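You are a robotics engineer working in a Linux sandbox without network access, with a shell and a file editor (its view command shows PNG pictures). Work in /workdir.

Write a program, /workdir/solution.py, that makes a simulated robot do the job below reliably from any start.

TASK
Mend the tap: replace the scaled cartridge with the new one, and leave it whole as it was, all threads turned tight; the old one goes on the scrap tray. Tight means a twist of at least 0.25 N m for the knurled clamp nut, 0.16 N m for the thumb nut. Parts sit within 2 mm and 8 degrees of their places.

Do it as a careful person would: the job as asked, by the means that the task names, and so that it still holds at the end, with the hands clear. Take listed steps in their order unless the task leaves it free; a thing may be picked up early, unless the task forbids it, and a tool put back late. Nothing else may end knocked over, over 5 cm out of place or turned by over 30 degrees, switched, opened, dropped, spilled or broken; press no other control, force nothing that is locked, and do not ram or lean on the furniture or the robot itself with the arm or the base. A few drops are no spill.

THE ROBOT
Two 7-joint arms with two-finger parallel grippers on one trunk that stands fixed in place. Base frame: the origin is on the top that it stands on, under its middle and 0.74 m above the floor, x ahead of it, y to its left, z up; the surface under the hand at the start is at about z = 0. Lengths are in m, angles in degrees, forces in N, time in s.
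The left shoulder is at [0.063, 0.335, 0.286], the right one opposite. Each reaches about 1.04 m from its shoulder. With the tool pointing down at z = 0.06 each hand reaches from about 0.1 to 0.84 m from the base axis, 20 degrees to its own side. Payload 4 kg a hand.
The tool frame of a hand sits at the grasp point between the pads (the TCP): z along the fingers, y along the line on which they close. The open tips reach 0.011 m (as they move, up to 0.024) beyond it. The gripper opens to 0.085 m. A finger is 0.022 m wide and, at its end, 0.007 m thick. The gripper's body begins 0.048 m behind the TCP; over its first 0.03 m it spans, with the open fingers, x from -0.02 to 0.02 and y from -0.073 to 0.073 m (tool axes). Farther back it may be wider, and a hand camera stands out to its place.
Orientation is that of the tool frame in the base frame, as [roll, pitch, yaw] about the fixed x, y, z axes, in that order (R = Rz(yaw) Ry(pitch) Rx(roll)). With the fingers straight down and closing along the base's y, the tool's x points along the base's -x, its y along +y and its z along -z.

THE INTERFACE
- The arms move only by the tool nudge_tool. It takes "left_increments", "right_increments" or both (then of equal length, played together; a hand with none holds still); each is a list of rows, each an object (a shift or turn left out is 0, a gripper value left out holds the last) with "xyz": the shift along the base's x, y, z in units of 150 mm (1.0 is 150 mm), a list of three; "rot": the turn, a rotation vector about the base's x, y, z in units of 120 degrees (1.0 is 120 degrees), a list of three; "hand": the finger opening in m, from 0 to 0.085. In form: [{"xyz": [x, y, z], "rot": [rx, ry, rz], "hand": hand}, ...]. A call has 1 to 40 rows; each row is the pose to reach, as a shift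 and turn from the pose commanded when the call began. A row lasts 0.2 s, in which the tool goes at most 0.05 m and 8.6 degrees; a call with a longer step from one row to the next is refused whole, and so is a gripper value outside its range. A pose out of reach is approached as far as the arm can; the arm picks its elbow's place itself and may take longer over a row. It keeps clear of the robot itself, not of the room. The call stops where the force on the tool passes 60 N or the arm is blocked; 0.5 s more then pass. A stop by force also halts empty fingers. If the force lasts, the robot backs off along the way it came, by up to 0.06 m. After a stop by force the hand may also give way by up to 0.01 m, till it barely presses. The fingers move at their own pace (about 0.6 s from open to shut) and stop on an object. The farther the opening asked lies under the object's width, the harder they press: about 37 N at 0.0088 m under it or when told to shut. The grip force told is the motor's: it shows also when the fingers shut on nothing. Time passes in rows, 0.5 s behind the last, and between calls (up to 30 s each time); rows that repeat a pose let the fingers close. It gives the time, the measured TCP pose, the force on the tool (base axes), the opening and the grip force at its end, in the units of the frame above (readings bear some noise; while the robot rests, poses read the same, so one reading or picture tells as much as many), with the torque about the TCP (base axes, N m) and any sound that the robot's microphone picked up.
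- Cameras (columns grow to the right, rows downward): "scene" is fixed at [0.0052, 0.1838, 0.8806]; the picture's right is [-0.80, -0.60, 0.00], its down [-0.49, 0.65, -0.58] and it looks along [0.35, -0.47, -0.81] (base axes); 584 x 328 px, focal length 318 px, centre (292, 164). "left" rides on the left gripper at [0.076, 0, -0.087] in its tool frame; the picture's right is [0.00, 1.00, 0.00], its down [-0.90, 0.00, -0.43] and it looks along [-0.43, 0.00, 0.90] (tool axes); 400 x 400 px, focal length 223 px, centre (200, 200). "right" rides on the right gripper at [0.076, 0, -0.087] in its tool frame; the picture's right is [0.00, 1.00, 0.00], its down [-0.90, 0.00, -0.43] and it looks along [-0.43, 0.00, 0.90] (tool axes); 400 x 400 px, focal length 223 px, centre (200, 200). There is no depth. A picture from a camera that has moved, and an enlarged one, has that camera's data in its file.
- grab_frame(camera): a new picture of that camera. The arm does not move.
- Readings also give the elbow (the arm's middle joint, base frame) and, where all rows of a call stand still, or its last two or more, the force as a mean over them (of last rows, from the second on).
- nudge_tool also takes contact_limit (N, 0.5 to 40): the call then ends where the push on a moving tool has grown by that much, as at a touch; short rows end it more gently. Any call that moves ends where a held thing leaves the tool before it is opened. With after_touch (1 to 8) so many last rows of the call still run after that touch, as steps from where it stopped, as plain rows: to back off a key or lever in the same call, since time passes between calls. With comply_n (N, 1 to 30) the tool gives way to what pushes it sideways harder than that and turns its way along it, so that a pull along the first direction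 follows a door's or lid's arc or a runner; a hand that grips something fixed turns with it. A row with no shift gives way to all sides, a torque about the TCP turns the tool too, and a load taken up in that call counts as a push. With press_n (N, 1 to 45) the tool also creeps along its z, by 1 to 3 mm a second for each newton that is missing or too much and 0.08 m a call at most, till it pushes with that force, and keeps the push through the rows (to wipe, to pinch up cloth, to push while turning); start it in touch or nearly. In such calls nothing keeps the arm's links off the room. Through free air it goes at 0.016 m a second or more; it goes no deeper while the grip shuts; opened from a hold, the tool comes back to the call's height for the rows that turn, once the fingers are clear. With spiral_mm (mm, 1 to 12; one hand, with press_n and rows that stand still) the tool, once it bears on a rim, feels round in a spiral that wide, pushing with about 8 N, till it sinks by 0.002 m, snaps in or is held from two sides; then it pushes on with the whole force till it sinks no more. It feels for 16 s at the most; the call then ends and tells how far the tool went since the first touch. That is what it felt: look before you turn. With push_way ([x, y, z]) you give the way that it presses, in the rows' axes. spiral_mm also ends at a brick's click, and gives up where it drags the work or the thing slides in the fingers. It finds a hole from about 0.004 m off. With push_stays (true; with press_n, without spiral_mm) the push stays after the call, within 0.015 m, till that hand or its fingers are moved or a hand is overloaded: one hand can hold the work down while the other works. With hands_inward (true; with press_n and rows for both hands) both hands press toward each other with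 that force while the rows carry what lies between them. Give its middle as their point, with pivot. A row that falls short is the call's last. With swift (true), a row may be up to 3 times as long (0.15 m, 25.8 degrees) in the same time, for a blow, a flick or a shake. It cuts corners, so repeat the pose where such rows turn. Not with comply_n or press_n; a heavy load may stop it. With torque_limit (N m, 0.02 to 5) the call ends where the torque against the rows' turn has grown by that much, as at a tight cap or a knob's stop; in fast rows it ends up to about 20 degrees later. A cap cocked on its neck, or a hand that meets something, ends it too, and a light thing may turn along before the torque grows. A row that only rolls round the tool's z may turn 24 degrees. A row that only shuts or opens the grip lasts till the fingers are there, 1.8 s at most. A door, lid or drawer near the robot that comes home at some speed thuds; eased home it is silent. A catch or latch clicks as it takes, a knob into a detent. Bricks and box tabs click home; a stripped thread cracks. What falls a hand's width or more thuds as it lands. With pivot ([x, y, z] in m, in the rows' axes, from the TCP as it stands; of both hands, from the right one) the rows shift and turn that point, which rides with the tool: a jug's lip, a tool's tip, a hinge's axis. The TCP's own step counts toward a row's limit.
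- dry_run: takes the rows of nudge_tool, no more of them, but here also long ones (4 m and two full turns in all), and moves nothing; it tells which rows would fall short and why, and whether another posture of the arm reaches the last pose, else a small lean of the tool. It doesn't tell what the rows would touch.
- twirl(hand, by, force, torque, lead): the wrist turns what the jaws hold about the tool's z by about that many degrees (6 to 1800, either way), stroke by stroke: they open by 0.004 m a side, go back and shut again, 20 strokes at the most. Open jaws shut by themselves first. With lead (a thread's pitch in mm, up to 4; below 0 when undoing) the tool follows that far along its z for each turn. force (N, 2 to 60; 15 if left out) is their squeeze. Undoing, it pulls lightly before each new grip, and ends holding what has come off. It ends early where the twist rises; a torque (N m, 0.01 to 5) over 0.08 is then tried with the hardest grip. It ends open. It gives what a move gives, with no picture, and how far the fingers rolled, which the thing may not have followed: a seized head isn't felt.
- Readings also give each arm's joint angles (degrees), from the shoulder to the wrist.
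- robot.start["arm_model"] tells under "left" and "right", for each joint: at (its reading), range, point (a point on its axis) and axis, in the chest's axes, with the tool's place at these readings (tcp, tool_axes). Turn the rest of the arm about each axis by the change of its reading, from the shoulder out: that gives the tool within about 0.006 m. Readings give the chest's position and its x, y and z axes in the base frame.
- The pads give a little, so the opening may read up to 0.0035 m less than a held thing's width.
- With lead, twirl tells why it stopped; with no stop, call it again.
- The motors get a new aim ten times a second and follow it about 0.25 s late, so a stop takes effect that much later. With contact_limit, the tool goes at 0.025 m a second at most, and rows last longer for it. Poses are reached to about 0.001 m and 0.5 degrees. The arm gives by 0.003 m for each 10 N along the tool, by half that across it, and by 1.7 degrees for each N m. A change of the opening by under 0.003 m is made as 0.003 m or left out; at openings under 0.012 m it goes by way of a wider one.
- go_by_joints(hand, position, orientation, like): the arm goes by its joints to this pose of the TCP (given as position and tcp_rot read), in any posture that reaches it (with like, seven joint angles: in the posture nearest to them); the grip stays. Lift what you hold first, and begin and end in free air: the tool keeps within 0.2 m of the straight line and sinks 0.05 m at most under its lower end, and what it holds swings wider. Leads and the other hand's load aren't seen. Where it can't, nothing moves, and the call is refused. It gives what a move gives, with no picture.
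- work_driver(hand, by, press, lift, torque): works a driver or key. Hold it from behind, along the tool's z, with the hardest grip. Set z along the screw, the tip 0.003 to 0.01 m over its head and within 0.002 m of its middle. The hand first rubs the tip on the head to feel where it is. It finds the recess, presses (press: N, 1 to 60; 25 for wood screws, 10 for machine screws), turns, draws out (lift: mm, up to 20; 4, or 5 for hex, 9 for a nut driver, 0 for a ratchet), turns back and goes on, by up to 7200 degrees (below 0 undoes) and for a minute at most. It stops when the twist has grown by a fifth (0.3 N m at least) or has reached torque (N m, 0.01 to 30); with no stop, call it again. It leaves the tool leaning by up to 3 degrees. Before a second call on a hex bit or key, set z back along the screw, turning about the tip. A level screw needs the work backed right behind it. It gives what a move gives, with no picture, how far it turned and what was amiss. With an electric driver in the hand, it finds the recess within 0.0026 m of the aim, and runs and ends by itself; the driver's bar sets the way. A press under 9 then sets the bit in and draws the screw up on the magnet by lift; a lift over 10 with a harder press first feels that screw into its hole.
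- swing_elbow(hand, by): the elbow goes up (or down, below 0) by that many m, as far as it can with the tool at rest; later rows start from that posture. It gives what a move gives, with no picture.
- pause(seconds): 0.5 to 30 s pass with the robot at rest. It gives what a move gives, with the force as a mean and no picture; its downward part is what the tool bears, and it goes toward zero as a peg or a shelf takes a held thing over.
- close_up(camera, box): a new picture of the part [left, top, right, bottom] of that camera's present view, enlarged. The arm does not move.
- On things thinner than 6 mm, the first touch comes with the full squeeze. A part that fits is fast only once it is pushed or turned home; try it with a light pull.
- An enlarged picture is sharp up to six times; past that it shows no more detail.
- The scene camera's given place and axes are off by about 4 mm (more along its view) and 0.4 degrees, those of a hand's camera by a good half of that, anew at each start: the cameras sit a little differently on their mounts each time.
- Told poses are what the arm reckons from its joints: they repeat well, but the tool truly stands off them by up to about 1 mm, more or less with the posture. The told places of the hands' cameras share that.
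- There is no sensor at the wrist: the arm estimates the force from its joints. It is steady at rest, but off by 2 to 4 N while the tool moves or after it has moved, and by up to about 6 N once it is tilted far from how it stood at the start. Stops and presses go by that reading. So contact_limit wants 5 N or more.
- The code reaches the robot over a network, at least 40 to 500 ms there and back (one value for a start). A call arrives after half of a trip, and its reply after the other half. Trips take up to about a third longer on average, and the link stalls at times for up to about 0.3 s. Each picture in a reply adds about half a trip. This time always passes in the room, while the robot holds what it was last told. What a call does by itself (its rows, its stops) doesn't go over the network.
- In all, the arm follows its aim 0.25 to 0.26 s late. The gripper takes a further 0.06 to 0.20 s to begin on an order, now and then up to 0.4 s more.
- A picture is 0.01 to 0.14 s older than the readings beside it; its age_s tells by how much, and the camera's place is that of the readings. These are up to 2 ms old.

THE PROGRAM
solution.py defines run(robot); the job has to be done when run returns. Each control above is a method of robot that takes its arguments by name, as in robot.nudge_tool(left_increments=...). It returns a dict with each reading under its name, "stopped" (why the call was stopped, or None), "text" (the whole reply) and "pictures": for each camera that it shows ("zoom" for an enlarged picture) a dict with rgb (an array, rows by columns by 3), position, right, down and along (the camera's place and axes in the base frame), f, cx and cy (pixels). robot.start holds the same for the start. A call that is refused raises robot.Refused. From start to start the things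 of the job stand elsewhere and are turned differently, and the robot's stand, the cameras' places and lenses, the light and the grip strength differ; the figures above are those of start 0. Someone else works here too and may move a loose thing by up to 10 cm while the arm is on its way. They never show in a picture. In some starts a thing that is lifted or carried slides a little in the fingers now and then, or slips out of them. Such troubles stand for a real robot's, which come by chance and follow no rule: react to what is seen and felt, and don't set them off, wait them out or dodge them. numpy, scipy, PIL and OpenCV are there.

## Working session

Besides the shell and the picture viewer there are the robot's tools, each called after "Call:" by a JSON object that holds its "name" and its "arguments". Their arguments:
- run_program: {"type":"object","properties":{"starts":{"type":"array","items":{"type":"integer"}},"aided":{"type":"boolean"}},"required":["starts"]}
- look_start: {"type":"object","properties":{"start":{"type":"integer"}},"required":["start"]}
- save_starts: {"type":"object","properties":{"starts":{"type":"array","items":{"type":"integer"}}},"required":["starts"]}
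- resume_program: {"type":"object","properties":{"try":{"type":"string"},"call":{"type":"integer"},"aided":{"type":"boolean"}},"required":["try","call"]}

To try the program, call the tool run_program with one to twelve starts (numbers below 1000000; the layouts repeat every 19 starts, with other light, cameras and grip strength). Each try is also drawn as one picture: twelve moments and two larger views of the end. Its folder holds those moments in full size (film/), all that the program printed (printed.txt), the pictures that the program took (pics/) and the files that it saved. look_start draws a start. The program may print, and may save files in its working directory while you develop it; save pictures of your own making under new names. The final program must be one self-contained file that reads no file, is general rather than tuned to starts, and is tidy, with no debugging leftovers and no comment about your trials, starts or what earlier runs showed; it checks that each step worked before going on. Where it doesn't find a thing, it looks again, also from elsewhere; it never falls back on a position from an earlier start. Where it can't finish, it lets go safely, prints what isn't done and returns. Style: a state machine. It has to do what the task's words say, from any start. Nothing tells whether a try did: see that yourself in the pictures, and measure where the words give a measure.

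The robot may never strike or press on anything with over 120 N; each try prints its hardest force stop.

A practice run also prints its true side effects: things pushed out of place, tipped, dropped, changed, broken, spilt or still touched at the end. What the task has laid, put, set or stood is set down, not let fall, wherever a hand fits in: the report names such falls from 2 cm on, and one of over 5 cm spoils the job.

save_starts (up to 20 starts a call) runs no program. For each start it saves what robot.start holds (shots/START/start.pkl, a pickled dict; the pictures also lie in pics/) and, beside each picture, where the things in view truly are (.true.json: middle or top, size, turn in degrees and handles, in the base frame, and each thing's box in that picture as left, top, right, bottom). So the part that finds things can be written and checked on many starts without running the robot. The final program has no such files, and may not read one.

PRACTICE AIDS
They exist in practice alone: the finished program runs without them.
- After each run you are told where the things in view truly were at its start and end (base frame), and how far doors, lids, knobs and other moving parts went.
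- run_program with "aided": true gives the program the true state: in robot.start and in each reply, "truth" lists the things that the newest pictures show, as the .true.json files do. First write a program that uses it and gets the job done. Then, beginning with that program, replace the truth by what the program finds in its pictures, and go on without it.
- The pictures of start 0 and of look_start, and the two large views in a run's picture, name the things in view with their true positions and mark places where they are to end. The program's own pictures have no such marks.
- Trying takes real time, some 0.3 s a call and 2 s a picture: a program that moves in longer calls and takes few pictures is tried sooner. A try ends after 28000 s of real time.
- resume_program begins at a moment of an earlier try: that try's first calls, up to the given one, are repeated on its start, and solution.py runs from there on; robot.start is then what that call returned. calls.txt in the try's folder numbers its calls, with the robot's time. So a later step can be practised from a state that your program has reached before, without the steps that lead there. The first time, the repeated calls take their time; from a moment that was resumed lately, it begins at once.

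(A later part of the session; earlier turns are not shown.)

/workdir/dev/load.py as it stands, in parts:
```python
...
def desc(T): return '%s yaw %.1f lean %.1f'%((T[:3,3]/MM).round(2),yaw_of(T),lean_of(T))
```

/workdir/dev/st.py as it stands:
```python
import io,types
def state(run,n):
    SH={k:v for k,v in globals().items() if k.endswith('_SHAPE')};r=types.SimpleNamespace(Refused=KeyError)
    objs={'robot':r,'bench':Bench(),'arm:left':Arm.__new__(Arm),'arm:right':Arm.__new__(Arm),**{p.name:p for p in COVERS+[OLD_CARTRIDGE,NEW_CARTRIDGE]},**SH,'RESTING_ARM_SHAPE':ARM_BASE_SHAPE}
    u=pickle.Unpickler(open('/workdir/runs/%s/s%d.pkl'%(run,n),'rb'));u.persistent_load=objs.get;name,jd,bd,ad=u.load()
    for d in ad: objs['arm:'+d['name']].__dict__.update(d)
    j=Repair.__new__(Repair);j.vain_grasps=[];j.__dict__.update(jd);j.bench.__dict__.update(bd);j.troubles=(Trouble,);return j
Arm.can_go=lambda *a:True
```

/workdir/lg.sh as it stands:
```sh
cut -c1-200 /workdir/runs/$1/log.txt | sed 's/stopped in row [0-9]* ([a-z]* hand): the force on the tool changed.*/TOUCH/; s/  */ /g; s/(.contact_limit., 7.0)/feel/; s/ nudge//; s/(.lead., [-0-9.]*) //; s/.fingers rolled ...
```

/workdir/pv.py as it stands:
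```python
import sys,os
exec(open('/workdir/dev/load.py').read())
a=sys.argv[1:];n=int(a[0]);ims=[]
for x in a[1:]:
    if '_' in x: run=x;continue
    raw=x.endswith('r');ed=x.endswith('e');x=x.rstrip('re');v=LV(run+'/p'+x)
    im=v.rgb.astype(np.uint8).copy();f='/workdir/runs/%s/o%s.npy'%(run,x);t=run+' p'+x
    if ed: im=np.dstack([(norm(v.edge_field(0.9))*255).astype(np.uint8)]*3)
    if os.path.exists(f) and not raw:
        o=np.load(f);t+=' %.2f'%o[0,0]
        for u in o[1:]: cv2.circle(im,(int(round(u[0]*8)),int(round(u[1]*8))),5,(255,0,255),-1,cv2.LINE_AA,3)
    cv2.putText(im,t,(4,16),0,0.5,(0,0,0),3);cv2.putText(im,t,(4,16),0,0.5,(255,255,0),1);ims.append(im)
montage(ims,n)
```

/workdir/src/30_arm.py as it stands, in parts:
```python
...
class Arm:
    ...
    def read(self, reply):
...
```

```bash
cd /workdir && sh lg.sh 049_start63 | sed -n '/== #4[2-4][0-9] .* fetch clamp/,$p' | grep -v fit_leaning | cut -c1-170 | head -120
```

```text
== #439 t851 fetch clamp nut
 check_place fit p[67] 0.60 [340.5 -39.9 0.1] y176.2 l0.3 0.2s
 #449 l feel [340.7 -40.4 26.9] F [-1.3 -0.2 -0.4] M0.06 w56.3 
 #450 l [340.9 -40.5 27.3] F [-2.1 -1.5 0.4] M0.02 w39.5 
== #451 t864 set_on clamp nut
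 #454 l [285.9 -83.9 131.5] F [-2.2 0.2 -1.5] M0.00 w0.0 stopped in row 9 (left hand): the held thing left the tool; the comman 
!! TROUBLE it slipped out of the fingers
== #454 t868 recover clamp nut
== #455 t869 search clamp nut
 look_round hunt p[68] 0.41 [346.7 -86. 25. ] y0.0 l180.0 1.1s
 fit_fallen hunt p[69, 70] 0.63 [347. -86.1 25. ] y0.0 l180.0 0.7s
 fit_fallen fit p[69, 70] 0.66 [346.9 -86.2 25.6] y0.0 l180.0 0.1s
== #464 t883 fetch clamp nut
 check_place fit p[71] 0.65 [346.8 -86.3 25.6] y-90.0 l180.0 0.2s
 #473 l feel [341.3 -88.9 27. ] F [-1.1 0.5 -0.2] M0.09 w56.3 
 #474 l [341.6 -88.9 27.8] F [-0.8 -0.9 2.6] M0.21 w11.2 
!! TROUBLE the fingers did not close on it
== #474 t899 recover clamp nut
== #476 t904 search clamp nut
 look_round hunt p[72] 0.55 [332.3 -62.5 25. ] y0.0 l180.0 1.0s
 fit_fallen hunt p[73, 74] 0.48 [332.5 -62.8 25. ] y0.0 l180.0 0.7s
 fit_fallen fit p[73, 74] 0.49 [332.5 -62.8 24.9] y0.0 l180.0 0.1s
== #485 t919 fetch clamp nut
 check_place fit p[75] 0.61 [332.7 -62.6 24.9] y0.0 l180.0 0.1s
 #494 l feel [325.6 -60.6 26.1] F [-3.5 -0.1 -0.9] M0.11 w56.3 
 #495 l [325.7 -60.6 26.1] F [-3.4 -0.1 -0.7] M0.13 w39.2 
== #496 t941 set_on clamp nut
== #496 t941 put_down clamp nut
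 check_grip fit p[76] 0.59 [332.1 -62.2 65.5] y158.6 l179.7 0.1s
 check_grip fit p[76] 0.60 [332.5 -62.4 65.4] y-166.9 l179.7 0.2s
 grip [-5.71 0. 4.67] pitch 150.4 spin 174.3 -> [-5.89 -0.1 5.11] pitch 150.3 spin 174.3 None
 #501 l feel [257.6 181.5 35.2] F [-3. 1.6 -2.6] M0.50 w39.2 
 #502 l feel [257.7 181.9 27.6] F [-3.8 0. -0.7] M0.44 w39.2 TOUCH
 check_place fit p[77] 0.54 [255.7 181.4 20.2] y53.4 l89.7 0.1s
== #508 t958 fetch clamp nut
 check_place fit p[78] 0.63 [256.2 181.8 20.2] y53.4 l89.7 0.1s
 #518 l feel [245.1 165.2 32.3] F [-2.4 1.2 0.1] M-0.13 w56.3 
 #519 l [245. 165.2 32.4] F [-2.6 1.3 0.4] M-0.14 w40.0 
== #520 t974 set_on clamp nut
== #520 t974 put_down clamp nut
 check_grip fit p[79] 0.68 [254.9 182.1 60.4] y53.4 l89.6 0.1s
 check_grip fit p[79] 0.68 [254.7 181.9 60.6] y53.4 l89.5 0.2s
 grip [-11.23 0. 20.53] pitch 59.8 spin 174.3 -> [-10.71 0.16 20.46] pitch 59.7 spin 174.3 None
 dry left hand would fall short: row 8, 9, 10, 11, 12, 13, 14, 15, 16, 17, 18 (row 8: joint 4 at its end (1 is at the shoulder); short 
 #527 l feel [351.9 270.6 29. ] F [-3. 0.3 0.7] M-0.19 w40.0 
 #528 l feel [352.2 270.3 20.8] F [-3.3 -0.2 0.9] M-0.12 w40.0 TOUCH
 #532 l go_by ('position', [0.710401365944235, 0.12826507584925723, 0.6293956133053421]) ('orientation', [-105.0, -1.2722218725854067e-14, -107.64778035494828]) ('like', 
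 #533 l go_by ('position', [0.710401365944235, 0.12826507584925723, 0.6293956133053421]) ('orientation', [-105.0, -1.2722218725854067e-14, -107.64778035494828]) ('like', 
 #534 l go_by ('position', [0.42551650943359365, 0.21889742365888645, 0.4]) ('orientation', [180.0, 0.0, -17.647780354948296]) ('like', [0, 15, 0, 80, 0, 85, 0]) [425.1 2
 check_place fit p[80] 0.63 [359.9 279.7 0.1] y-125.9 l0.3 0.2s
== #537 t1018 fetch clamp nut
 check_place fit p[81] 0.64 [359.9 279.7 0.1] y-123.4 l0.3 0.1s
 #549 l feel [359.8 280.2 26.7] F [-2.6 0. -1.8] M0.06 w55.7 
 #550 l [359.7 280.3 26.7] F [-2.1 -0.4 -1.2] M0.10 w39.5 
== #551 t1030 set_on clamp nut
 #554 l [328.2 195.6 99.7] F [-1.7 -1. -1. ] M-0.09 w0.0 stopped in row 7 (left hand): the held thing left the tool; the comman 
!! TROUBLE it slipped out of the fingers
== #554 t1033 recover clamp nut
== #556 t1035 search clamp nut
 look_round hunt p[82] 0.44 [366.7 147. 25. ] y0.0 l180.0 1.1s
 fit_fallen hunt p[83, 84] 0.47 [367.2 146.9 25. ] y0.0 l180.0 0.8s
 fit_fallen fit p[83, 84] 0.51 [366.8 146.8 24.4] y0.0 l180.0 0.1s
== #565 t1048 fetch clamp nut
 check_place fit p[85] 0.51 [367.2 146.9 24.4] y90.0 l180.0 0.1s
 #575 l feel [360.3 145.9 54.8] F [-2.9 -0.5 0. ] M-0.05 w56.3 TOUCH
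!! TROUBLE the hand met something on its way down
== #575 t1063 recover clamp nut
== #577 t1066 search clamp nut
 look_round hunt p[86] 0.61 [366.7 147. 25. ] y0.0 l180.0 1.1s
 fit_fallen hunt p[87, 88] 0.61 [367. 146.8 25. ] y0.0 l180.0 0.7s
 fit_fallen fit p[87, 88] 0.61 [367. 146.8 25.1] y0.0 l180.0 0.1s
== #586 t1083 fetch clamp nut
 check_place fit p[89] 0.60 [366.8 146.9 25.1] y0.0 l180.0 0.1s
 #594 l feel [367.5 146. 52.9] F [-0.9 -0.4 -0.5] M-0.02 w56.3 TOUCH
!! TROUBLE the hand met something on its way down
== #594 t1097 recover clamp nut
== #596 t1100 search clamp nut
 look_round hunt p[90] 0.62 [367. 146.9 25. ] y0.0 l180.0 1.1s
 fit_fallen hunt p[91, 92] 0.62 [366.9 146.7 25. ] y0.0 l180.0 0.8s
 fit_fallen fit p[91, 92] 0.62 [366.9 146.7 25. ] y0.0 l180.0 0.1s
== #605 t1113 fetch clamp nut
 check_place fit p[93] 0.51 [366.8 146.9 25. ] y0.0 l180.0 0.1s
 #613 l feel [361. 144.2 46.3] F [-2.1 -0.1 -1.7] M-0.07 w56.3 TOUCH
!! TROUBLE the hand met something on its way down
== #613 t1128 recover clamp nut
== #615 t1132 search clamp nut
 look_round hunt p[94] 0.61 [367.1 146.8 25. ] y0.0 l180.0 1.1s
 fit_fallen hunt p[95, 96] 0.58 [367.1 146.9 25. ] y0.0 l180.0 0.8s
 fit_fallen fit p[95, 96] 0.60 [367. 146.9 24.7] y0.0 l180.0 0.1s
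== #624 t1148 fetch clamp nut
 check_place fit p[97] 0.49 [367. 147. 24.7] y-90.0 l180.0 0.2s
 #633 l feel [367. 146.8 47.7] F [-2.3 1.5 0.1] M0.04 w56.3 TOUCH
!! TROUBLE the hand met something on its way down
== #633 t1168 recover clamp nut
== #635 t1171 search clamp nut
 look_round hunt p[98] 0.62 [366.7 147.1 25. ] y0.0 l180.0 1.1s
 fit_fallen hunt p[99, 100] 0.59 [367. 146.7 25. ] y0.0 l180.0 0.8s
 fit_fallen fit p[99, 100] 0.59 [367. 146.8 24.9] y0.0 l180.0 0.1s
== #644 t1187 give_up clamp nut
END cpu 129
```

```bash
cd /workdir && python - <<'EOF'
exec(open('/workdir/dev/load.py').read());exec(open('/workdir/dev/st.py').read())
j=state('049_start63',586)
for p,T in j.bench.places.items(): print(p.name,desc(T))
for p,(s,T) in j.bench.fixtures.items(): print(p,desc(T))
EOF
python pv.py 4 049_start63 68 71 72 86; sh lg.sh 049_start63 | sed -n '/take_off lever/,/take_off dome/p' | grep -v fit_leaning | cut -c1-170 | head -50
```

```text
thumb nut [399.46  50.26   0.02] yaw -102.3 lean 0.1
lever [228.42 -58.06  18.26] yaw 25.6 lean 176.5
dome cover [354.4  144.46   0.08] yaw -7.9 lean 0.2
scaled cartridge [ 213.54 -444.27    3.03] yaw 111.1 lean 0.1
clamp nut [366.96 146.8   25.11] yaw 0.0 lean 180.0
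trunk [0. 0. 0.] yaw 0.0 lean 0.0
left [ 63.4 334.1   0. ] yaw 0.0 lean 0.0
right [  62.3 -335.     0. ] yaw 0.0 lean 0.0
leaflet [ 404.3  -248.72    0.  ] yaw -170.6 lean 0.0
spares tray [249.81  -7.59   0.  ] yaw 84.1 lean 0.0
scrap tray [ 212.42 -443.76    0.  ] yaw 9.4 lean 0.0
== #123 t264 take_off lever
 check_tap hunt p[22] 0.50 [ 257.8 -188.1 -0.1] y-179.9 l0.0 0.1s
 check_tap fit p[23] 0.41 [ 257. -189.6 -0.1] y-179.9 l0.0 0.6s
 #133 l feel [ 227. -189.7 166.3] F [-1.8 -1.2 -1.2] M-0.09 w33.9 
 #134 l [ 227. -189.5 166.4] F [-0.7 -0.3 -1.4] M-0.03 w18.8 
 #135 l feel [ 226.8 -190. 177.2] F [-1.1 -0.6 -2.2] M-0.14 w19.3 
 #136 l [ 226.8 -189.9 177.2] F [-1.1 -0.6 -2.2] M-0.15 w0.0 stopped in row 1 (left hand): the held thing left the tool; the comman 
!! TROUBLE it slipped out of the fingers
== #136 t283 recover lever
== #138 t287 search lever
 check_tap hunt p[24] 0.34 [ 257.8 -190.8 -0.1] y-179.8 l0.0 0.1s
 check_tap fit p[25] 0.09 [ 257.6 -188.8 -0.1] y-179.8 l0.0 0.6s
 locate_tap hunt p[26, 27, 28] 0.52 [ 258.8 -186.5 -0.1] y-179.8 l0.0 1.1s
 check_tap hunt p[29] 0.38 [ 257.6 -190.8 -0.1] y-179.9 l0.0 0.1s
 check_tap fit p[30] 0.08 [ 257.5 -188.9 -0.1] y-179.9 l0.0 0.6s
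 measure fit p[31, 32] 0.59 [ 258.1 -189.4 138.9] y-179.4 l3.3 1.3s
== #161 t317 take_off lever
 #165 l feel [ 227.5 -189.3 166.2] F [-1.3 -1.5 -0.7] M-0.06 w34.4 
 #166 l [ 227.6 -189.5 166.6] F [-1.5 -1.8 -0.8] M-0.12 w19.3 
 #167 l feel [ 227.5 -189.6 176.3] F [-1.3 -1.8 -1.9] M-0.13 w19.3 
== #169 t332 put_down lever
 check_grip fit p[33] 0.50 [ 258.2 -188.9 171.5] y-179.6 l2.4 0.2s
 check_grip fit p[33] 0.61 [ 257.8 -188.8 170.4] y-179.4 l2.7 0.2s
 grip [34.76 0. 22.13] pitch -12.5 spin 180.0 -> [34.59 0.12 23.26] pitch -12.8 spin 180.0 None
 #173 l [ 256.5 -113.1 183.9] F [-2.1 -0.5 0.2] M-0.02 w30.0 {'heard': 'thud'}
DROP lever 0 0.208 [ 245.2 -143.5 208.4] y-4.0 l9.1
!! TROUBLE forced slip
== #173 t335 recover lever
== #174 t336 search lever
 look_round hunt p[34] 0.31 [228. -58.2 19.1] y23.8 l176.5 3.6s
 fit_fallen hunt p[35, 36] 0.46 [228.8 -57.9 19.1] y25.6 l176.5 1.7s
 fit_fallen fit p[35, 36] 0.46 [228.4 -58.1 18.3] y25.6 l176.5 0.5s
== #183 t352 take_off dome cover
```

View /workdir/v/a.png

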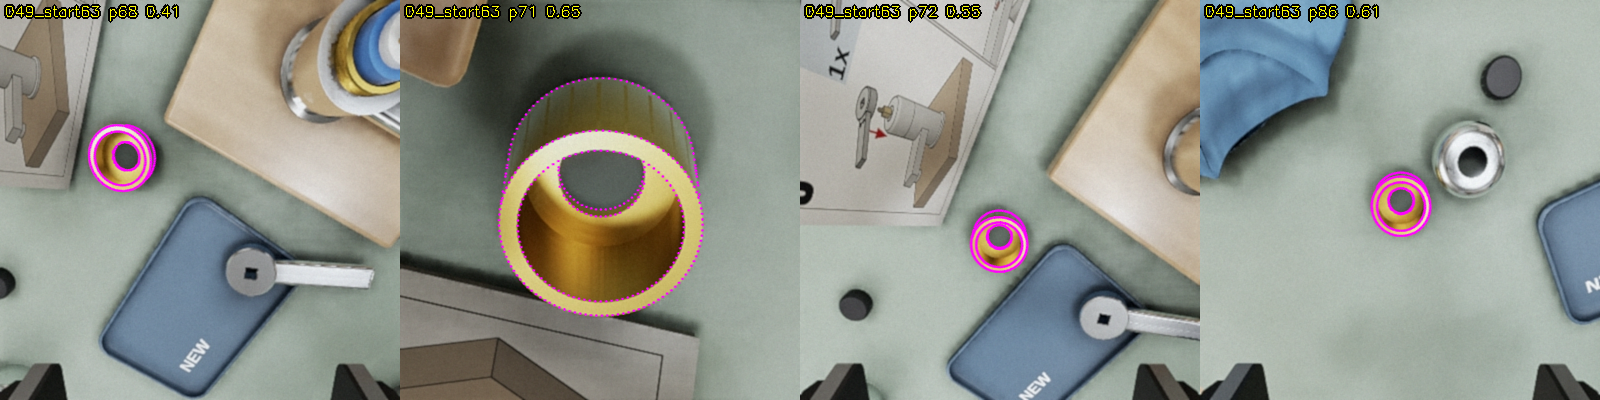

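```bash
cd /workdir && sh lg.sh 049_start59 | sed -n '/== #5[3-9][0-9] .* fetch lever/,$p' | grep -v 'fit_leaning\|fit_fallen hunt' | cut -c1-190 | head -70
```

```text
== #545 t993 fetch lever
 check_place fit p[86] 0.53 [ 60.7 -98.1 15.1] y-157.6 l176.3 0.2s
 #554 r feel [143.2 -62. 22.5] F [-0.5 1.1 -1.1] M-0.03 w33.7 
 #555 r [143.4 -61.8 23.5] F [-0.1 0.6 0.6] M-0.16 w18.7 
== #556 t1013 set_on lever
== #556 t1013 put_down lever
 check_grip fit p[87] 0.50 [ 61.1 -98.1 54.9] y-153.7 l176.2 0.2s
 check_grip fit p[87] 0.55 [ 54.8 -100.9 49.5] y-154.0 l176.8 0.2s
 grip [38.03 0. 82.31] pitch -116.4 spin 0.0 -> [36.31 -0.24 90.88] pitch -117.0 spin -1.1 None
== #557 t1013 turn_lever_over lever
 #562 SHORT [275.6 -7. 166.1] [59.9, 61.0, 7.1, 57.6, -2.1, 117.5, 5.4] row 14 (row 14: joint 6 at its end (1 is at the shoulder); short by 0.002 m and 3.0 degrees) right joints allow a turn
!! TROUBLE the right hand did not arrive. 
== #562 t1028 recover lever
== #562 t1028 put_down lever
 check_grip fit p[88] 0.49 [246.5 -53.6 84.8] y58.1 l61.0 0.2s
 check_grip fit p[88] 0.53 [249.9 -48.2 88.2] y60.2 l61.7 0.3s
 grip [36.31 -0.24 90.88] pitch -117.0 spin -1.1 -> [37.42 -0.23 83.77] pitch -117.7 spin 1.7 None
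 #566 r [298.7 407.6 74.3] F [-0.9 1.6 0.9] M-0.26 w0.0 stopped in row 30 (right hand): the held thing left the tool; the comm 
!! TROUBLE it slipped out of the fingers
== #566 t1036 recover lever
== #568 t1039 chart 
 find_tray hunt p[89, 90, 91] 0.57 [437.4 313.2 0. ] y43.5 l0.0 1.9s
 find_tray hunt p[89, 90, 91] 0.58 [161.7 114.8 0. ] y93.5 l0.0 1.7s
== #577 t1050 search lever
 look_round hunt p[92] 0.56 [276.2 443.4 15.1] y106.0 l176.5 3.8s
 fit_fallen fit p[93, 94] 0.54 [275.6 442.8 11.6] y106.7 l176.5 0.5s
== #586 t1067 fetch lever
 check_place fit p[95] 0.50 [275.8 444.2 11.6] y106.4 l176.5 0.2s
 #596 r feel [298.2 368.8 27.3] F [-0.8 0.3 0.8] M0.16 w34.4 
 #597 r [297.7 369.1 27.6] F [-0.8 0. 0.1] M0.00 w19.3 
== #598 t1086 set_on lever
== #598 t1086 put_down lever
 check_grip fit p[96] 0.61 [275.5 442.9 51.3] y104.1 l176.5 0.2s
 check_grip fit p[96] 0.63 [275.5 443. 50.8] y103.9 l176.7 0.3s
 grip [74.26 0. 29.25] pitch -166.6 spin 0.0 -> [73.65 -0.1 29.6 ] pitch -166.8 spin 1.0 None
 #604 r feel [ 163.7 -125.9 40. ] F [-0.6 0.3 0.1] M0.20 w18.7 
 #605 r feel [ 163.9 -125.6 27.4] F [-1.9 0. 1.4] M0.10 w18.7 TOUCH
 check_place fit p[97] 0.62 [ 173.1 -202.5 15. ] y-84.3 l176.7 0.2s
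== #611 t1114 fetch lever
 check_place fit p[98] 0.52 [ 173. -201.5 15. ] y-84.3 l176.7 0.2s
 #619 r feel [ 162.2 -116.8 28. ] F [-0.5 -0.5 -1. ] M0.03 w34.0 
 #620 r [ 162.2 -116.7 28. ] F [-0.7 -0.5 -1. ] M0.02 w18.7 
== #621 t1126 set_on lever
== #621 t1126 put_down lever
 check_grip fit p[99] 0.37 [ 174. -202. 55.8] y-80.6 l176.6 0.1s
 check_grip fit p[99] 0.52 [ 174.2 -202.9 55.3] y-81.4 l175.4 0.2s
 grip [-61.53 0. 60.77] pitch 140.7 spin 180.0 -> [-62.56 0.49 61.25] pitch 139.5 spin 179.6 None
 #626 r feel [ 181.4 -117.6 35.2] F [-1.1 1. -0.4] M0.10 w18.7 
 #627 r feel [ 181.2 -118. 27.7] F [-0.9 0.6 0.3] M0.07 w18.7 TOUCH
 check_place fit p[100] 0.43 [ 162.3 -201.8 15. ] y-103.5 l176.7 0.3s
== #632 t1137 fetch lever
 check_place fit p[101] 0.49 [ 162.3 -202. 15. ] y-103.5 l176.7 0.2s
 #641 r feel [ 181.9 -118.4 28.3] F [-0.5 -1.1 -0.6] M0.01 w34.0 
 #642 r [ 182. -118.4 28.4] F [-0.2 -1.1 -0.5] M0.04 w18.7 
== #643 t1147 set_on lever
== #643 t1147 put_down lever
 check_grip fit p[102] 0.29 [ 163.9 -203.2 55.5] y-99.4 l176.6 0.2s
 check_grip fit p[102] 0.36 [ 159.9 -217.8 52.5] y-99.8 l175.9 0.2s
 grip [-61.65 0. 61.34] pitch 140.7 spin -180.0 -> [-72.75 0.54 72.09] pitch 140.0 spin -179.3 None
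 #648 r feel [ 184.9 -103.2 37.9] F [-0.8 0.3 -0.7] M0.17 w18.7 
 #649 r feel [ 184.3 -102.9 26. ] F [-0.8 0.7 0.3] M0.09 w18.7 TOUCH
 check_place fit p[103] 0.35 [ 163.1 -189.6 15. ] y-105.2 l176.7 0.3s
== #654 t1159 fetch lever
 check_place fit p[104] 0.50 [ 163.7 -187.3 15. ] y-105.1 l176.7 0.2s
 #664 r feel [ 183.6 -104.3 27. ] F [ 0.4 0. -0.4] M0.00 w34.0 
 #665 r [ 183.5 -104.6 27. ] F [ 0.2 -0.2 -0.8] M0.03 w18.7 
== #666 t1170 set_on lever
== #666 t1170 put_down lever
 check_grip fit p[105] 0.32 [ 163.4 -187.1 56.1] y-103.5 l176.5 0.2s
 check_grip fit p[105] 0.35 [ 158.7 -201.7 49.8] y-103.6 l169.7 0.2s
```

```bash
cd /workdir && cat src/30_arm.py src/40_bench.py
```

```text
# ---------------------------------------------------------------- the arms

OPEN = 0.085
TOUCH = 7.0  # N
EASY_POSTURE = [0, 15, 0, 80, 0, 85, 0]


def azimuth_of(tool):
    return yaw_of(tool @ FLIP)


class Arm:
    """One arm with its gripper and its camera."""

    def __init__(self, robot, name):
        start, model = robot.start, robot.start["arm_model"][name]
        self.robot, self.name = robot, name
        self.shoulder = np.add(start["chest position"], model["point"][1])
        self.hand_length = norm(np.subtract(model["tcp"], model["point"][5]))
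        self.roll_sign = np.sign(np.dot(model["axis"][6], model["tool_axes"][2]))
        self.read(start)
        self.whole_picture = start["pictures"][name]
        self.mount = inverse(self.tool) @ camera_pose(self.whole_picture)
        self.correction = np.eye(4)
        self.least_opening = None  # set while something is held

    def read(self, reply):
        position, angles, self.opening, force, self.joints, elbow = (
            reply[f"{self.name}_{key}"]
            for key in ("position", "tcp_rot", "opening", "contact_force", "joint angles", "elbow"))
        self.tool = pose(position, Rotation.from_euler("xyz", angles, degrees=True).as_rotvec(degrees=True))
        self.force = np.array(force)
        by_joints = bearing(self.wrist(self.tool) - elbow) - self.roll_sign * self.joints[6]
        self.azimuth = by_joints + wrap(azimuth_of(self.tool) - by_joints)

    def call(self, control, **arguments):
        """Use a control of the robot; gives why it stopped early, if it did."""
        reply = getattr(self.robot, control)(**arguments)
        self.read(reply)
        stopped = reply["stopped"] or ""
        if self.least_opening and self.opening < self.least_opening:
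            self.least_opening = None
            raise Trouble("it slipped out of the fingers")
        return stopped

    # ---- reach

    def wrist(self, tool):
        return tool[:3, 3] - self.hand_length * tool[:3, 2]

    def bearing_to(self, point):
        return bearing(point - self.shoulder)

    def roll(self, tool):
        return wrap(azimuth_of(tool) - self.bearing_to(self.wrist(tool)))

    def span(self, tool):
        """The wrist's level distance from the shoulder, and the least and the most that it may be."""
        offset = self.wrist(tool) - self.shoulder
        least = np.interp(offset[2], (0, 0.15, 0.25, 0.4), (0.27, 0.24, 0.32, 0.37))
        return norm(offset[:2]), least, np.sqrt(max(0.705 ** 2 - offset[2] ** 2, least ** 2))

    def suits(self, tool):
        """A quick test of whether the arm can take this pose."""
        span, least, most = self.span(tool)
        return least < span < most and abs(self.roll(tool)) < 155 and abs(self.bearing_to(self.wrist(tool))) < 115

    def drawn_in(self, tool):
        """The pose, shifted toward or away from the shoulder as far as the arm's reach demands."""
        span, least, most = self.span(tool)
        return shifted(tool, heading(self.bearing_to(self.wrist(tool))) * (np.clip(span, least, most + 5 * MM) - span))

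    def ways(self, *goals):
        """The straight way through these poses, and one that first goes out in front, clear of the robot itself."""
        out = np.array([0.38, (self.tool[1, 3] + goals[0][1, 3]) / 2, 0.3])
        detour = [self.drawn_in(shifted(tool, out - tool[:3, 3])) for tool in (self.tool, goals[0])]
        return [self.route(way, 0.035) for way in (goals, [*detour, *goals])]

    def can_go(self, poses):
        thinned = poses[:-1:len(poses) // 20 + 1] + poses[-1:]
        with suppress(self.robot.Refused):
            return "fall short" not in self.robot.dry_run(**self.rows(thinned))["text"]
        return False

    def reaches(self, *goals):
        return any(self.can_go(way) for way in self.ways(*goals))

    # ---- moving

    def route(self, goals, step=0.045, turn=8.0):
        """Poses in even steps through the goals, turning the way that the wrist allows."""
        def coordinates(tool, azimuth):
            return np.r_[tool[:3, 3], azimuth, turn_of(inverse(tool_pose((0, 0, 0), azimuth)) @ tool)]

        poses, last = [], coordinates(self.tool, self.azimuth)
        for goal in goals:
            change = wrap(azimuth_of(goal) - last[3])
            azimuth = last[3] + change if abs(change) < 20 else self.bearing_to(self.wrist(goal)) + self.roll(goal)
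            way = coordinates(goal, azimuth) - last
            count = int(max(norm(way[:3]) / step, (abs(way[3]) + norm(way[4:])) / turn)) + 1
            for here in last + way * np.arange(1, count + 1)[:, None] / count:
                poses.append(tool_pose(here[:3], here[3]) @ pose(turn=here[4:]))
            last = last + way
        return poses

    def rows(self, poses, opening=None):
        rows, turn = [], np.zeros(3)
        for goal in poses:
            shortest = turn_of(goal @ inverse(self.tool))
            turn = min(shortest, shortest - 360 * unit(shortest), key=lambda option, last=turn: norm(option - last))
            rows.append({"xyz": ((goal - self.tool)[:3, 3] / 0.15).tolist(), "rot": (turn / 120).tolist()})
        if opening is not None:
            rows[0]["hand"] = float(min(opening, OPEN))
        return {f"{self.name}_increments": rows}

    def follow(self, poses, opening=None, **options):
        size = len(poses) if len(poses) <= 32 else 21
        for done in range(0, len(poses), size):
            if done and self.miss(poses[done - 1]) > 0.5 * MM:
                if self.miss(poses[done - 1]) > 0.02:
                    return "it fell short"
                poses[done:done + 1] = self.route([poses[done]])
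            stopped = self.call("nudge_tool", **self.rows(poses[done:done + size], opening), **options)
            if stopped:
                return stopped
        return ""

    def miss(self, goal):
        return distance(goal, self.tool)

    def move(self, *goals, opening=None, step=0.045, within=3 * MM):
        """Go through free air, and make sure of having arrived."""
        step = min(step, 0.028) if self.least_opening else step
        stopped = self.follow(self.route(goals, step), opening)
        for _ in range(2):
            if not stopped and within < self.miss(goals[-1]) < 0.03:
                stopped = self.follow(self.route(goals[-1:], step))
        if stopped or self.miss(goals[-1]) > max(within, 4 * MM):
            raise Trouble(f"the {self.name} hand did not arrive. {stopped}")

    def rise(self, height, step=0.045):
        self.move(shifted(self.tool, UP * height), step=step, within=0.02)

    def tangled(self):
        """Whether the shoulder or the wrist has turned over."""
        swivel, lift, upper_roll, _, lower_roll, bend, _ = self.joints
        return abs(swivel) > 145 or lift < -10 or max(abs(upper_roll), abs(lower_roll)) > 115 or bend < 0

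    def untangle(self):
        """Rise, stretch the wrist and bring the arm back into an easy posture, if it has left it."""
        if self.tangled():
            clear = at_height(self.tool, max(self.tool[2, 3], 0.22))
            self.follow(self.route([clear, self.drawn_in(at_height(self.tool, 0.4))], 0.028))
        if self.tangled() and self.tool[2, 3] > 0.25:
            ahead = np.clip(self.bearing_to(self.tool[:3, 3]), -40, 40)
            down = tool_pose(self.shoulder * (1, 1, 0) + 0.38 * heading(ahead) + UP * 0.4, ahead)
            level = tool_pose(self.wrist(down), ahead, 75) @ pose(UP * self.hand_length, UP * 90)
            for tool, like in ((level, self.joints), (level, EASY_POSTURE), (down, EASY_POSTURE)):
                angles = Rotation.from_matrix(tool[:3, :3]).as_euler("xyz", degrees=True)
                with suppress(self.robot.Refused):
                    self.call("go_by_joints", hand=self.name, position=tool[:3, 3].tolist(),
                              orientation=angles.tolist(), like=list(like))

    def feel(self, goal, limit=TOUCH, step=2 * MM):
        """Creep toward a pose; tells whether something was touched on the way."""
        return bool(self.follow(self.route([goal], step), contact_limit=limit))

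    def twist(self, angle, step, limit, pitch=0.0):
        """Turn about the vertical, following a thread; tells whether the torque grew to the limit."""
        angles = np.linspace(0, angle, round(abs(angle) / step) + 1)[1:]
        poses = [shifted(turned_by(self.tool, UP * each), UP * each / 360 * pitch * MM) for each in angles]
        return bool(self.follow(poses, torque_limit=limit))

    def press(self, force, rows=5, **options):
        return self.follow([self.tool] * rows, press_n=force, push_way=[0, 0, -1], **options)

    def set_fingers(self, opening):
        self.least_opening = None
        self.follow([self.tool], opening)

    # ---- looking

    def viewpoint(self, target, tool, away=0.18, slant=25.0):
        """The tool pose, shifted so that the camera sees a point so far away and at this angle off the tool's z."""
        sight = np.array([-np.sin(np.radians(slant)), 0, np.cos(np.radians(slant))])
        return shifted(tool, target - apply(tool, self.mount[:3, 3] + away * sight))

    def look(self, target=None, size=None):
        """The camera's whole view, or an enlarged one that is so wide at a point."""
        if target is None:
            picture = self.robot.grab_frame(camera=self.name)["pictures"][self.name]
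        else:
            whole = self.whole_picture
            extent = np.array(np.shape(whole["rgb"])[1::-1])
            local = apply(inverse(self.tool @ self.mount @ self.correction), target)
            scale = whole["f"] / max(local[2], 0.02)
            half = int(np.clip(size * scale / 2, extent.min() / 12, extent.min() / 2))
            middle = np.clip(local[:2] * scale + (whole["cx"], whole["cy"]), half, extent - half).astype(int)
            box = np.r_[middle - half, middle + half].tolist()
            picture = self.robot.close_up(camera=self.name, box=box)["pictures"]["zoom"]
        return View(picture, self.correction, self.tool, self.opening)


# ---------------------------------------------------------------- what stands where

CELL = 0.005
GROUND = np.stack(np.meshgrid(np.arange(0, 0.8, CELL), np.arange(-0.75, 0.75, CELL), [0.0], indexing="ij"), -1)[:, :, 0]
TRUNK_SHAPE = block(-60, 45, 45, 0, 900)
ARM_BASE_SHAPE = turned((55, 0), (55, 180), (75, 240), (75, 400))
WRIST_BOXES = [((-0.04, -0.04, -0.14), (0.04, 0.04, -0.08)), ((-0.044, -0.044, -0.36), (0.044, 0.044, -0.14)),
               ((-0.053, -0.02, -0.1), (-0.04, 0.02, -0.084)), ((0.04, -0.025, -0.125), (0.1, 0.025, -0.075))]


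def read_chart(chart, points):
    return sample(chart.astype(np.float32), (points - GROUND[0, 0])[..., 1::-1] / CELL)


def hand_points(opening, margin):
    """Points that fill the hand and a margin round it, in the tool frame."""
    clouds = []
    for box in np.vstack([gripper_boxes(opening), WRIST_BOXES]):
        low, high = box.min(0) - margin, box.max(0) + margin
        pitch = 0.006 if box[1, 2] > -0.005 else 0.02
        axes = [np.linspace(a, b, int((b - a) / pitch) + 2) for a, b in zip(low, high)]
        clouds.append(np.stack(np.meshgrid(*axes), -1).reshape(-1, 3))
    return np.vstack(clouds)


def assembled(parts):
    """The shape of the tap's body with these parts in their seats."""
    return sum((part.shape.moved(pose(UP * part.seat)) for part in parts), BODY_SHAPE)


class Bench:
    """What is known of the table and the things on it."""

    def __init__(self):
        self.tap = None
        self.stack = [OLD_CARTRIDGE] + COVERS  # the parts on the tap, bottom first
        self.places = {}  # the poses of the parts that lie about
        self.fixtures = {"trunk": (TRUNK_SHAPE, pose())}
        self.seen, self.bare, self.cluttered, self.uneven = np.zeros((4, *GROUND.shape[:2]), bool)
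        self.charted = False

    def seat(self, part, raised=0.0):
        return shifted(self.tap, UP * (part.seat + raised))

    def top(self):
        """The middle of what shows of the tap from above."""
        return self.tap[:3, 3] + UP * (0.145 if self.stack else 0.11)

    def things(self, but=()):
        """(shape, pose) of everything but these parts; "tap" stands for the tap and all that is on it."""
        things = [thing for name, thing in self.fixtures.items() if name not in but]
        things += [(part.shape, place) for part, place in self.places.items() if part not in but]
        if self.tap is not None and "tap" not in but:
            things += [(BOARD_SHAPE + BODY_SHAPE, self.tap)]
            things += [(part.shape, self.seat(part)) for part in self.stack if part not in but]
        return things

    def fills(self, points, but=()):
        """Which points lie inside something."""
        return np.any([shape.contains(apply(inverse(frame), points)) for shape, frame in self.things(but)], axis=0)

    def blocks(self, points, but=()):
        """Which points lie inside something, or low over things that have nothing to do with the job."""
        return self.fills(points, but) | ((points[..., 2] < 0.08) & (read_chart(self.cluttered, points) > 0.5))

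    def has_room(self, tool, opening, margin, but=()):
        points = apply(tool, hand_points(opening, margin))
        above_table = points[:, 2].min() > -1.5 * abs(margin)
        return above_table and not self.blocks(np.maximum(points, (-np.inf, -np.inf, 7 * MM)), but).any()

    def floor(self, points):
        """The points of the table, tray or board that lie under these points."""
        ground = np.asarray(points) * (1, 1, 0)
        heights = [z * self.fills(ground + UP * (z - 1.8 * MM), self.places) for z in (TRAY_FLOOR, BOARD_TOP)]
        return ground + np.max(heights, axis=0)[..., None] * UP

    def open_spots(self, around, reach, eye):
        """Spots near a point where a small thing could lie and be seen from a place."""
        spots = self.floor(around + grid(reach, 4 * MM))
        rays = spots[:, None] + UP * 0.012 + np.arange(0, 0.16, 0.015)[:, None] * unit(eye - spots)[:, None]
        return spots[~self.blocks(rays).any(1)]

    def explained(self, view):
        """Which pixels of a view show the walls and the rims of known things."""
        pixels = view.pixels()[2::4, 2::4]
        heights = np.max([z * self.fills(view.on_plane(pixels, z)) for z in np.r_[1:34:3, 40:270:12] * MM], axis=0)
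        known = (heights > BOARD_TOP) | (ndimage.morphological_gradient(heights, 3) > 0)
        return cv2.resize(known.astype(np.float32), view.rgb.shape[1::-1]) > 0.3

    def shown(self, view):
        """Which cells of the table a view shows past the gripper and the leaflet."""
        shown = view.shows(GROUND)
        if "leaflet" in self.fixtures:
            shape, frame = self.fixtures["leaflet"]
            for share in np.arange(0, 0.6, 0.03):
                shown &= ~shape.contains(apply(inverse(frame), GROUND + share * (view.eye - GROUND)))
        return shown

    def chart(self, views):
        """Note where these views show bare table, the plain patch round the tap, and where they show something else."""
        seen, bare = np.zeros((2, *GROUND.shape[:2]), bool)
        round_tap = (norm(GROUND - self.tap[:3, 3]) < 0.17) & ~self.footprints()
        for view in sorted(views, key=lambda view: norm(view.eye - self.top())):
            shown = self.shown(view)
            columns, rows = view.project(GROUND[shown]).round().astype(int).T
            patches = view.plain_patches()[rows, columns]
            votes = np.bincount(patches[(round_tap | bare)[shown]], minlength=2)[1:]
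            if votes.max() * CELL ** 2 > 0.004:
                seen |= shown
                bare[shown] |= patches == 1 + votes.argmax()
        self.bare, self.seen = np.where(seen, bare, self.bare), self.seen | seen
        unexplained = self.seen & ~self.bare & (ndimage.distance_transform_edt(~self.footprints()) * CELL > 0.05)
        self.cluttered = ndimage.binary_opening(unexplained, iterations=8)

    def footprints(self):
        return self.fills(GROUND + UP * 0.003) | self.fills(GROUND + UP * 0.01)

    def elbow_room(self):
        """For each cell of the table, how far it is from anything that is not bare table."""
        return ndimage.distance_transform_edt(self.bare & ~self.uneven & ~self.footprints()) * CELL

    def in_scrap_tray(self, part):
        if part not in self.places:
            return False
        middle = apply(inverse(self.fixtures["scrap tray"][1]), part.middle(self.places[part]))
        return bool(np.all(np.abs(middle) < (0.05, 0.035, 0.045)))
```

```bash
cd /workdir && for r in 73 74; do echo ---- $r; sh lg.sh 049_start$r | sed -n '/DROP lever/,$p' | grep -v 'fit_leaning\|fit_fallen hunt\|dry\|find_tray' | cut -c1-130 | head -48; done
```

```text
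---- 73
DROP lever 0 0.209 [ 187. -119.5 209.5] y-7.5 l7.4
!! TROUBLE forced slip
== #566 t1014 recover lever
== #568 t1016 search lever
 check_tap hunt p[88] 0.46 [ 208. -190.9 0.7] y-179.4 l0.0 0.1s
 check_tap fit p[89] 0.46 [ 209.5 -188.6 0.7] y-179.4 l0.0 0.7s
 measure fit p[90, 91] 0.10 [ 215.8 -189.3 138.9] y-179.5 l4.1 1.5s
 look_round hunt p[92] 0.12 [ 214.6 -100.1 19.4] y-165.2 l90.0 3.9s
 look_round hunt p[93] 0.15 [ 86.8 -56.4 19.4] y73.4 l90.0 4.1s
 look_round hunt p[94] 0.17 [ 205.5 -505. 19.4] y56.1 l90.0 3.3s
 look_round hunt p[95] 0.15 [81.2 48.9 19.4] y-31.3 l90.0 3.9s
 look_round hunt p[96] 0.07 [351.1 -50.3 23.4] y-83.9 l90.0 2.3s
 look_round hunt p[97] 0.05 [-123. -394.4 15.1] y123.0 l176.5 3.3s
 look_round hunt p[98] 0.20 [102.4 -46.5 19.4] y81.9 l90.0 3.0s
 fit_fallen fit p[99, 100] 0.13 [110.2 -54.4 15. ] y-96.8 l176.5 0.5s
 look_round hunt p[101] 0.02 [ 395. -490.9 19.4] y127.2 l90.0 2.7s
 look_round hunt p[102] 0.36 [555.8 107.8 19.4] y-175.3 l90.0 3.2s
 fit_fallen fit p[103, 104] 0.12 [464.9 97.1 20.3] y33.3 l90.0 0.6s
 fit_fallen fit p[105, 106] 0.15 [521.4 103.1 17. ] y-167.7 l90.0 0.5s
!! TROUBLE it was not found
== #631 t1162 recover lever
== #632 t1171 chart 
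== #641 t1180 search lever
 check_tap hunt p[110] 0.44 [ 208.1 -190.9 0.7] y-179.5 l0.0 0.1s
 check_tap fit p[111] 0.47 [ 209.3 -188.7 0.7] y-179.5 l0.0 0.7s
 measure fit p[112, 113] 0.10 [ 215.6 -189.2 138.5] y-179.4 l3.9 1.5s
 look_round hunt p[114] 0.15 [ 210.3 -100. 19.1] y4.4 l176.5 3.9s
 look_round hunt p[115] 0.08 [ 74.9 -165.1 19.4] y-88.9 l90.0 3.7s
 look_round hunt p[116] 0.14 [ 157.2 -402.7 23.4] y-20.1 l90.0 4.0s
 look_round hunt p[117] 0.14 [ 138.3 -250.1 19.4] y-9.0 l90.0 2.8s
 look_round hunt p[118] 0.12 [104.6 85. 19.4] y-18.2 l90.0 3.7s
 look_round hunt p[119] 0.14 [ 375. -201.5 23.4] y100.5 l90.0 1.5s
 look_round hunt p[120] 0.17 [144.9 27.8 23.4] y-106.3 l90.0 3.6s
 look_round hunt p[121] 0.04 [ 299.3 -386.3 15.1] y179.9 l176.5 1.8s
 look_round hunt p[122] 0.25 [530.7 101.8 19.4] y178.0 l90.0 2.7s
 fit_fallen fit p[123, 124] 0.16 [523.4 103.3 16.2] y-167.6 l90.0 0.5s
 fit_fallen fit p[125, 126] 0.13 [524. 102.7 19.5] y-162.5 l90.0 0.5s
 look_round hunt p[127] 0.11 [ 300.7 -350. 15.1] y70.6 l176.5 4.0s
 look_round hunt p[128] 0.21 [ 115.1 -638.9 19.4] y54.6 l90.0 3.5s
 fit_fallen fit p[129] 0.00 [ 72.5 -645.5 2.9] y-6.4 l10.0 0.3s
 look_round hunt p[130] 0.33 [ 456.9 -637.8 19.4] y88.8 l90.0 3.6s
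 fit_fallen fit p[131] 0.22 [ 441.1 -590.9 18.1] y-81.0 l90.0 0.3s
 fit_fallen fit p[132] 0.19 [ 473.7 -625.8 16.6] y126.3 l90.0 0.2s
 look_round hunt p[133] 0.21 [264.7 375.4 19.4] y4.1 l90.0 3.6s
 fit_fallen fit p[134, 135] 0.13 [359.7 408.6 15.6] y0.6 l176.5 0.5s
 fit_fallen fit p[136, 137] 0.12 [294.9 403.3 14.8] y1.5 l176.5 0.5s
 look_round hunt p[138] 0.35 [ 629.4 -108.4 19.4] y88.7 l90.0 4.3s
 fit_fallen fit p[139, 140] 0.22 [643. -95.1 19.2] y93.3 l90.0 0.5s
---- 74
DROP lever 0 0.146 [250.9 -24.8 145.6] y-27.9 l3.9
!! TROUBLE forced slip
== #503 t1110 recover lever
== #505 t1115 search lever
 look_round hunt p[80] 0.14 [213.8 -6.7 19.4] y-10.5 l90.0 3.9s
 look_round hunt p[81] 0.13 [98.1 88.9 19.4] y-77.1 l90.0 3.2s
 look_round hunt p[82] 0.09 [ 259.2 -255.2 15.1] y101.6 l176.5 4.1s
 look_round hunt p[83] 0.13 [115.3 134.4 23.4] y-28.0 l90.0 4.1s
 look_round hunt p[84] 0.04 [325.3 -58.8 19.4] y69.0 l90.0 2.1s
 look_round hunt p[85] 0.00 [ 87.2 -141.5 49.4] y5.8 l90.0 3.5s
 look_round hunt p[86] 0.19 [114.8 29.8 19.4] y89.0 l90.0 4.2s
 fit_fallen fit p[87, 88] 0.25 [134.3 112.5 22.8] y-83.2 l90.0 0.6s
 look_round hunt p[89] 0.28 [ 489.4 -380.1 19.4] y161.2 l90.0 2.2s
 fit_fallen fit p[90, 91] 0.21 [ 436.1 -355.5 18.2] y51.9 l90.0 0.5s
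 look_round hunt p[92] 0.36 [545.4 208. 19.4] y-175.9 l90.0 3.2s
 fit_fallen fit p[93, 94] 0.20 [528.8 203.5 19.8] y179.2 l90.0 0.5s
 fit_fallen fit p[95, 96] 0.15 [534.4 206.5 19.9] y-177.1 l90.0 0.5s
!! TROUBLE it was not found
== #558 t1263 recover lever
== #559 t1272 chart 
== #568 t1284 search lever
 look_round hunt p[100] 0.19 [218.4 2.9 19.4] y-31.4 l90.0 3.7s
 fit_fallen fit p[101, 102] 0.22 [275.2 -37.1 43.1] y-31.4 l176.5 0.5s
 look_round hunt p[103] 0.39 [ 54.5 158.7 19.4] y-87.9 l90.0 3.3s
 fit_fallen fit p[104, 105] 0.09 [106. 112.8 15.8] y-177.4 l176.5 0.5s
 fit_fallen fit p[106, 107] 0.06 [10.6 94.2 17.1] y-52.1 l90.0 0.5s
 look_round hunt p[108] 0.06 [ 277.4 -271.6 19.4] y-92.1 l90.0 3.9s
 look_round hunt p[109] 0.17 [ -37.3 -258.9 19.4] y-7.6 l90.0 3.5s
 look_round hunt p[110] 0.32 [311.7 353.5 19.4] y-61.6 l90.0 3.7s
 fit_fallen fit p[111, 112] 0.02 [377.8 322.2 13.1] y172.7 l176.5 0.5s
 look_round hunt p[113] 0.04 [396.2 -12.2 23.4] y-87.6 l90.0 1.4s
 look_round hunt p[114] 0.21 [141.9 58.3 23.4] y102.6 l90.0 3.1s
 fit_fallen fit p[115, 116] 0.18 [119.9 114.7 19.5] y-68.4 l90.0 0.5s
 look_round hunt p[117] 0.05 [ 405.5 -360.3 19.4] y106.5 l90.0 1.5s
 look_round hunt p[118] 0.30 [449.2 194.9 19.4] y10.2 l90.0 2.7s
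 fit_fallen fit p[119, 120] 0.15 [520.5 204. 19.1] y-178.1 l90.0 0.5s
 fit_fallen fit p[121, 122] 0.16 [545.9 207.7 19.4] y-177.3 l90.0 0.5s
 look_round hunt p[123] 0.24 [ 409.3 -506.2 19.4] y94.1 l90.0 3.9s
 fit_fallen fit p[124, 125] 0.33 [ 448.3 -506.7 11. ] y-63.0 l90.0 0.5s
 fit_fallen fit p[126, 127] 0.12 [ 399.7 -421.7 18. ] y89.6 l90.0 0.5s
 look_round hunt p[128] 0.10 [ 190.3 -561.2 19.4] y72.6 l90.0 3.0s
 look_round hunt p[129] 0.22 [ 549.5 -471.3 15.1] y100.0 l176.5 2.2s
 fit_fallen fit p[] 0.00 [ 490.6 -535.2 3.4] y-6.3 l10.0 0.0s
 fit_fallen fit p[130] 0.13 [ 485.3 -424.6 10.5] y71.4 l176.5 0.2s
 look_round hunt p[131] 0.17 [208.9 497.3 19.4] y-18.5 l90.0 3.3s
 look_round hunt p[132] 0.38 [625.7 24.1 19.4] y83.7 l90.0 4.2s
 fit_fallen fit p[133, 134] 0.15 [648.9 44.5 14.6] y-89.0 l176.5 0.5s
 fit_fallen fit p[135, 136] 0.21 [655.2 -52.8 22.2] y98.1 l90.0 0.4s
```

```bash
cd /workdir && cat pv.py; python pv.py 4 049_start73 92 114 93r 049_start74 80 100 101 102 81r
```

```text
import sys,os
exec(open('/workdir/dev/load.py').read())
a=sys.argv[1:];n=int(a[0]);ims=[]
for x in a[1:]:
    if '_' in x: run=x;continue
    raw=x.endswith('r');ed=x.endswith('e');x=x.rstrip('re');v=LV(run+'/p'+x)
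    im=v.rgb.astype(np.uint8).copy();f='/workdir/runs/%s/o%s.npy'%(run,x);t=run+' p'+x
    if ed: im=np.dstack([(norm(v.edge_field(0.9))*255).astype(np.uint8)]*3)
    if os.path.exists(f) and not raw:
        o=np.load(f);t+=' %.2f'%o[0,0]
        for u in o[1:]: cv2.circle(im,(int(round(u[0]*8)),int(round(u[1]*8))),5,(255,0,255),-1,cv2.LINE_AA,3)
    cv2.putText(im,t,(4,16),0,0.5,(0,0,0),3);cv2.putText(im,t,(4,16),0,0.5,(255,255,0),1);ims.append(im)
montage(ims,n)
```

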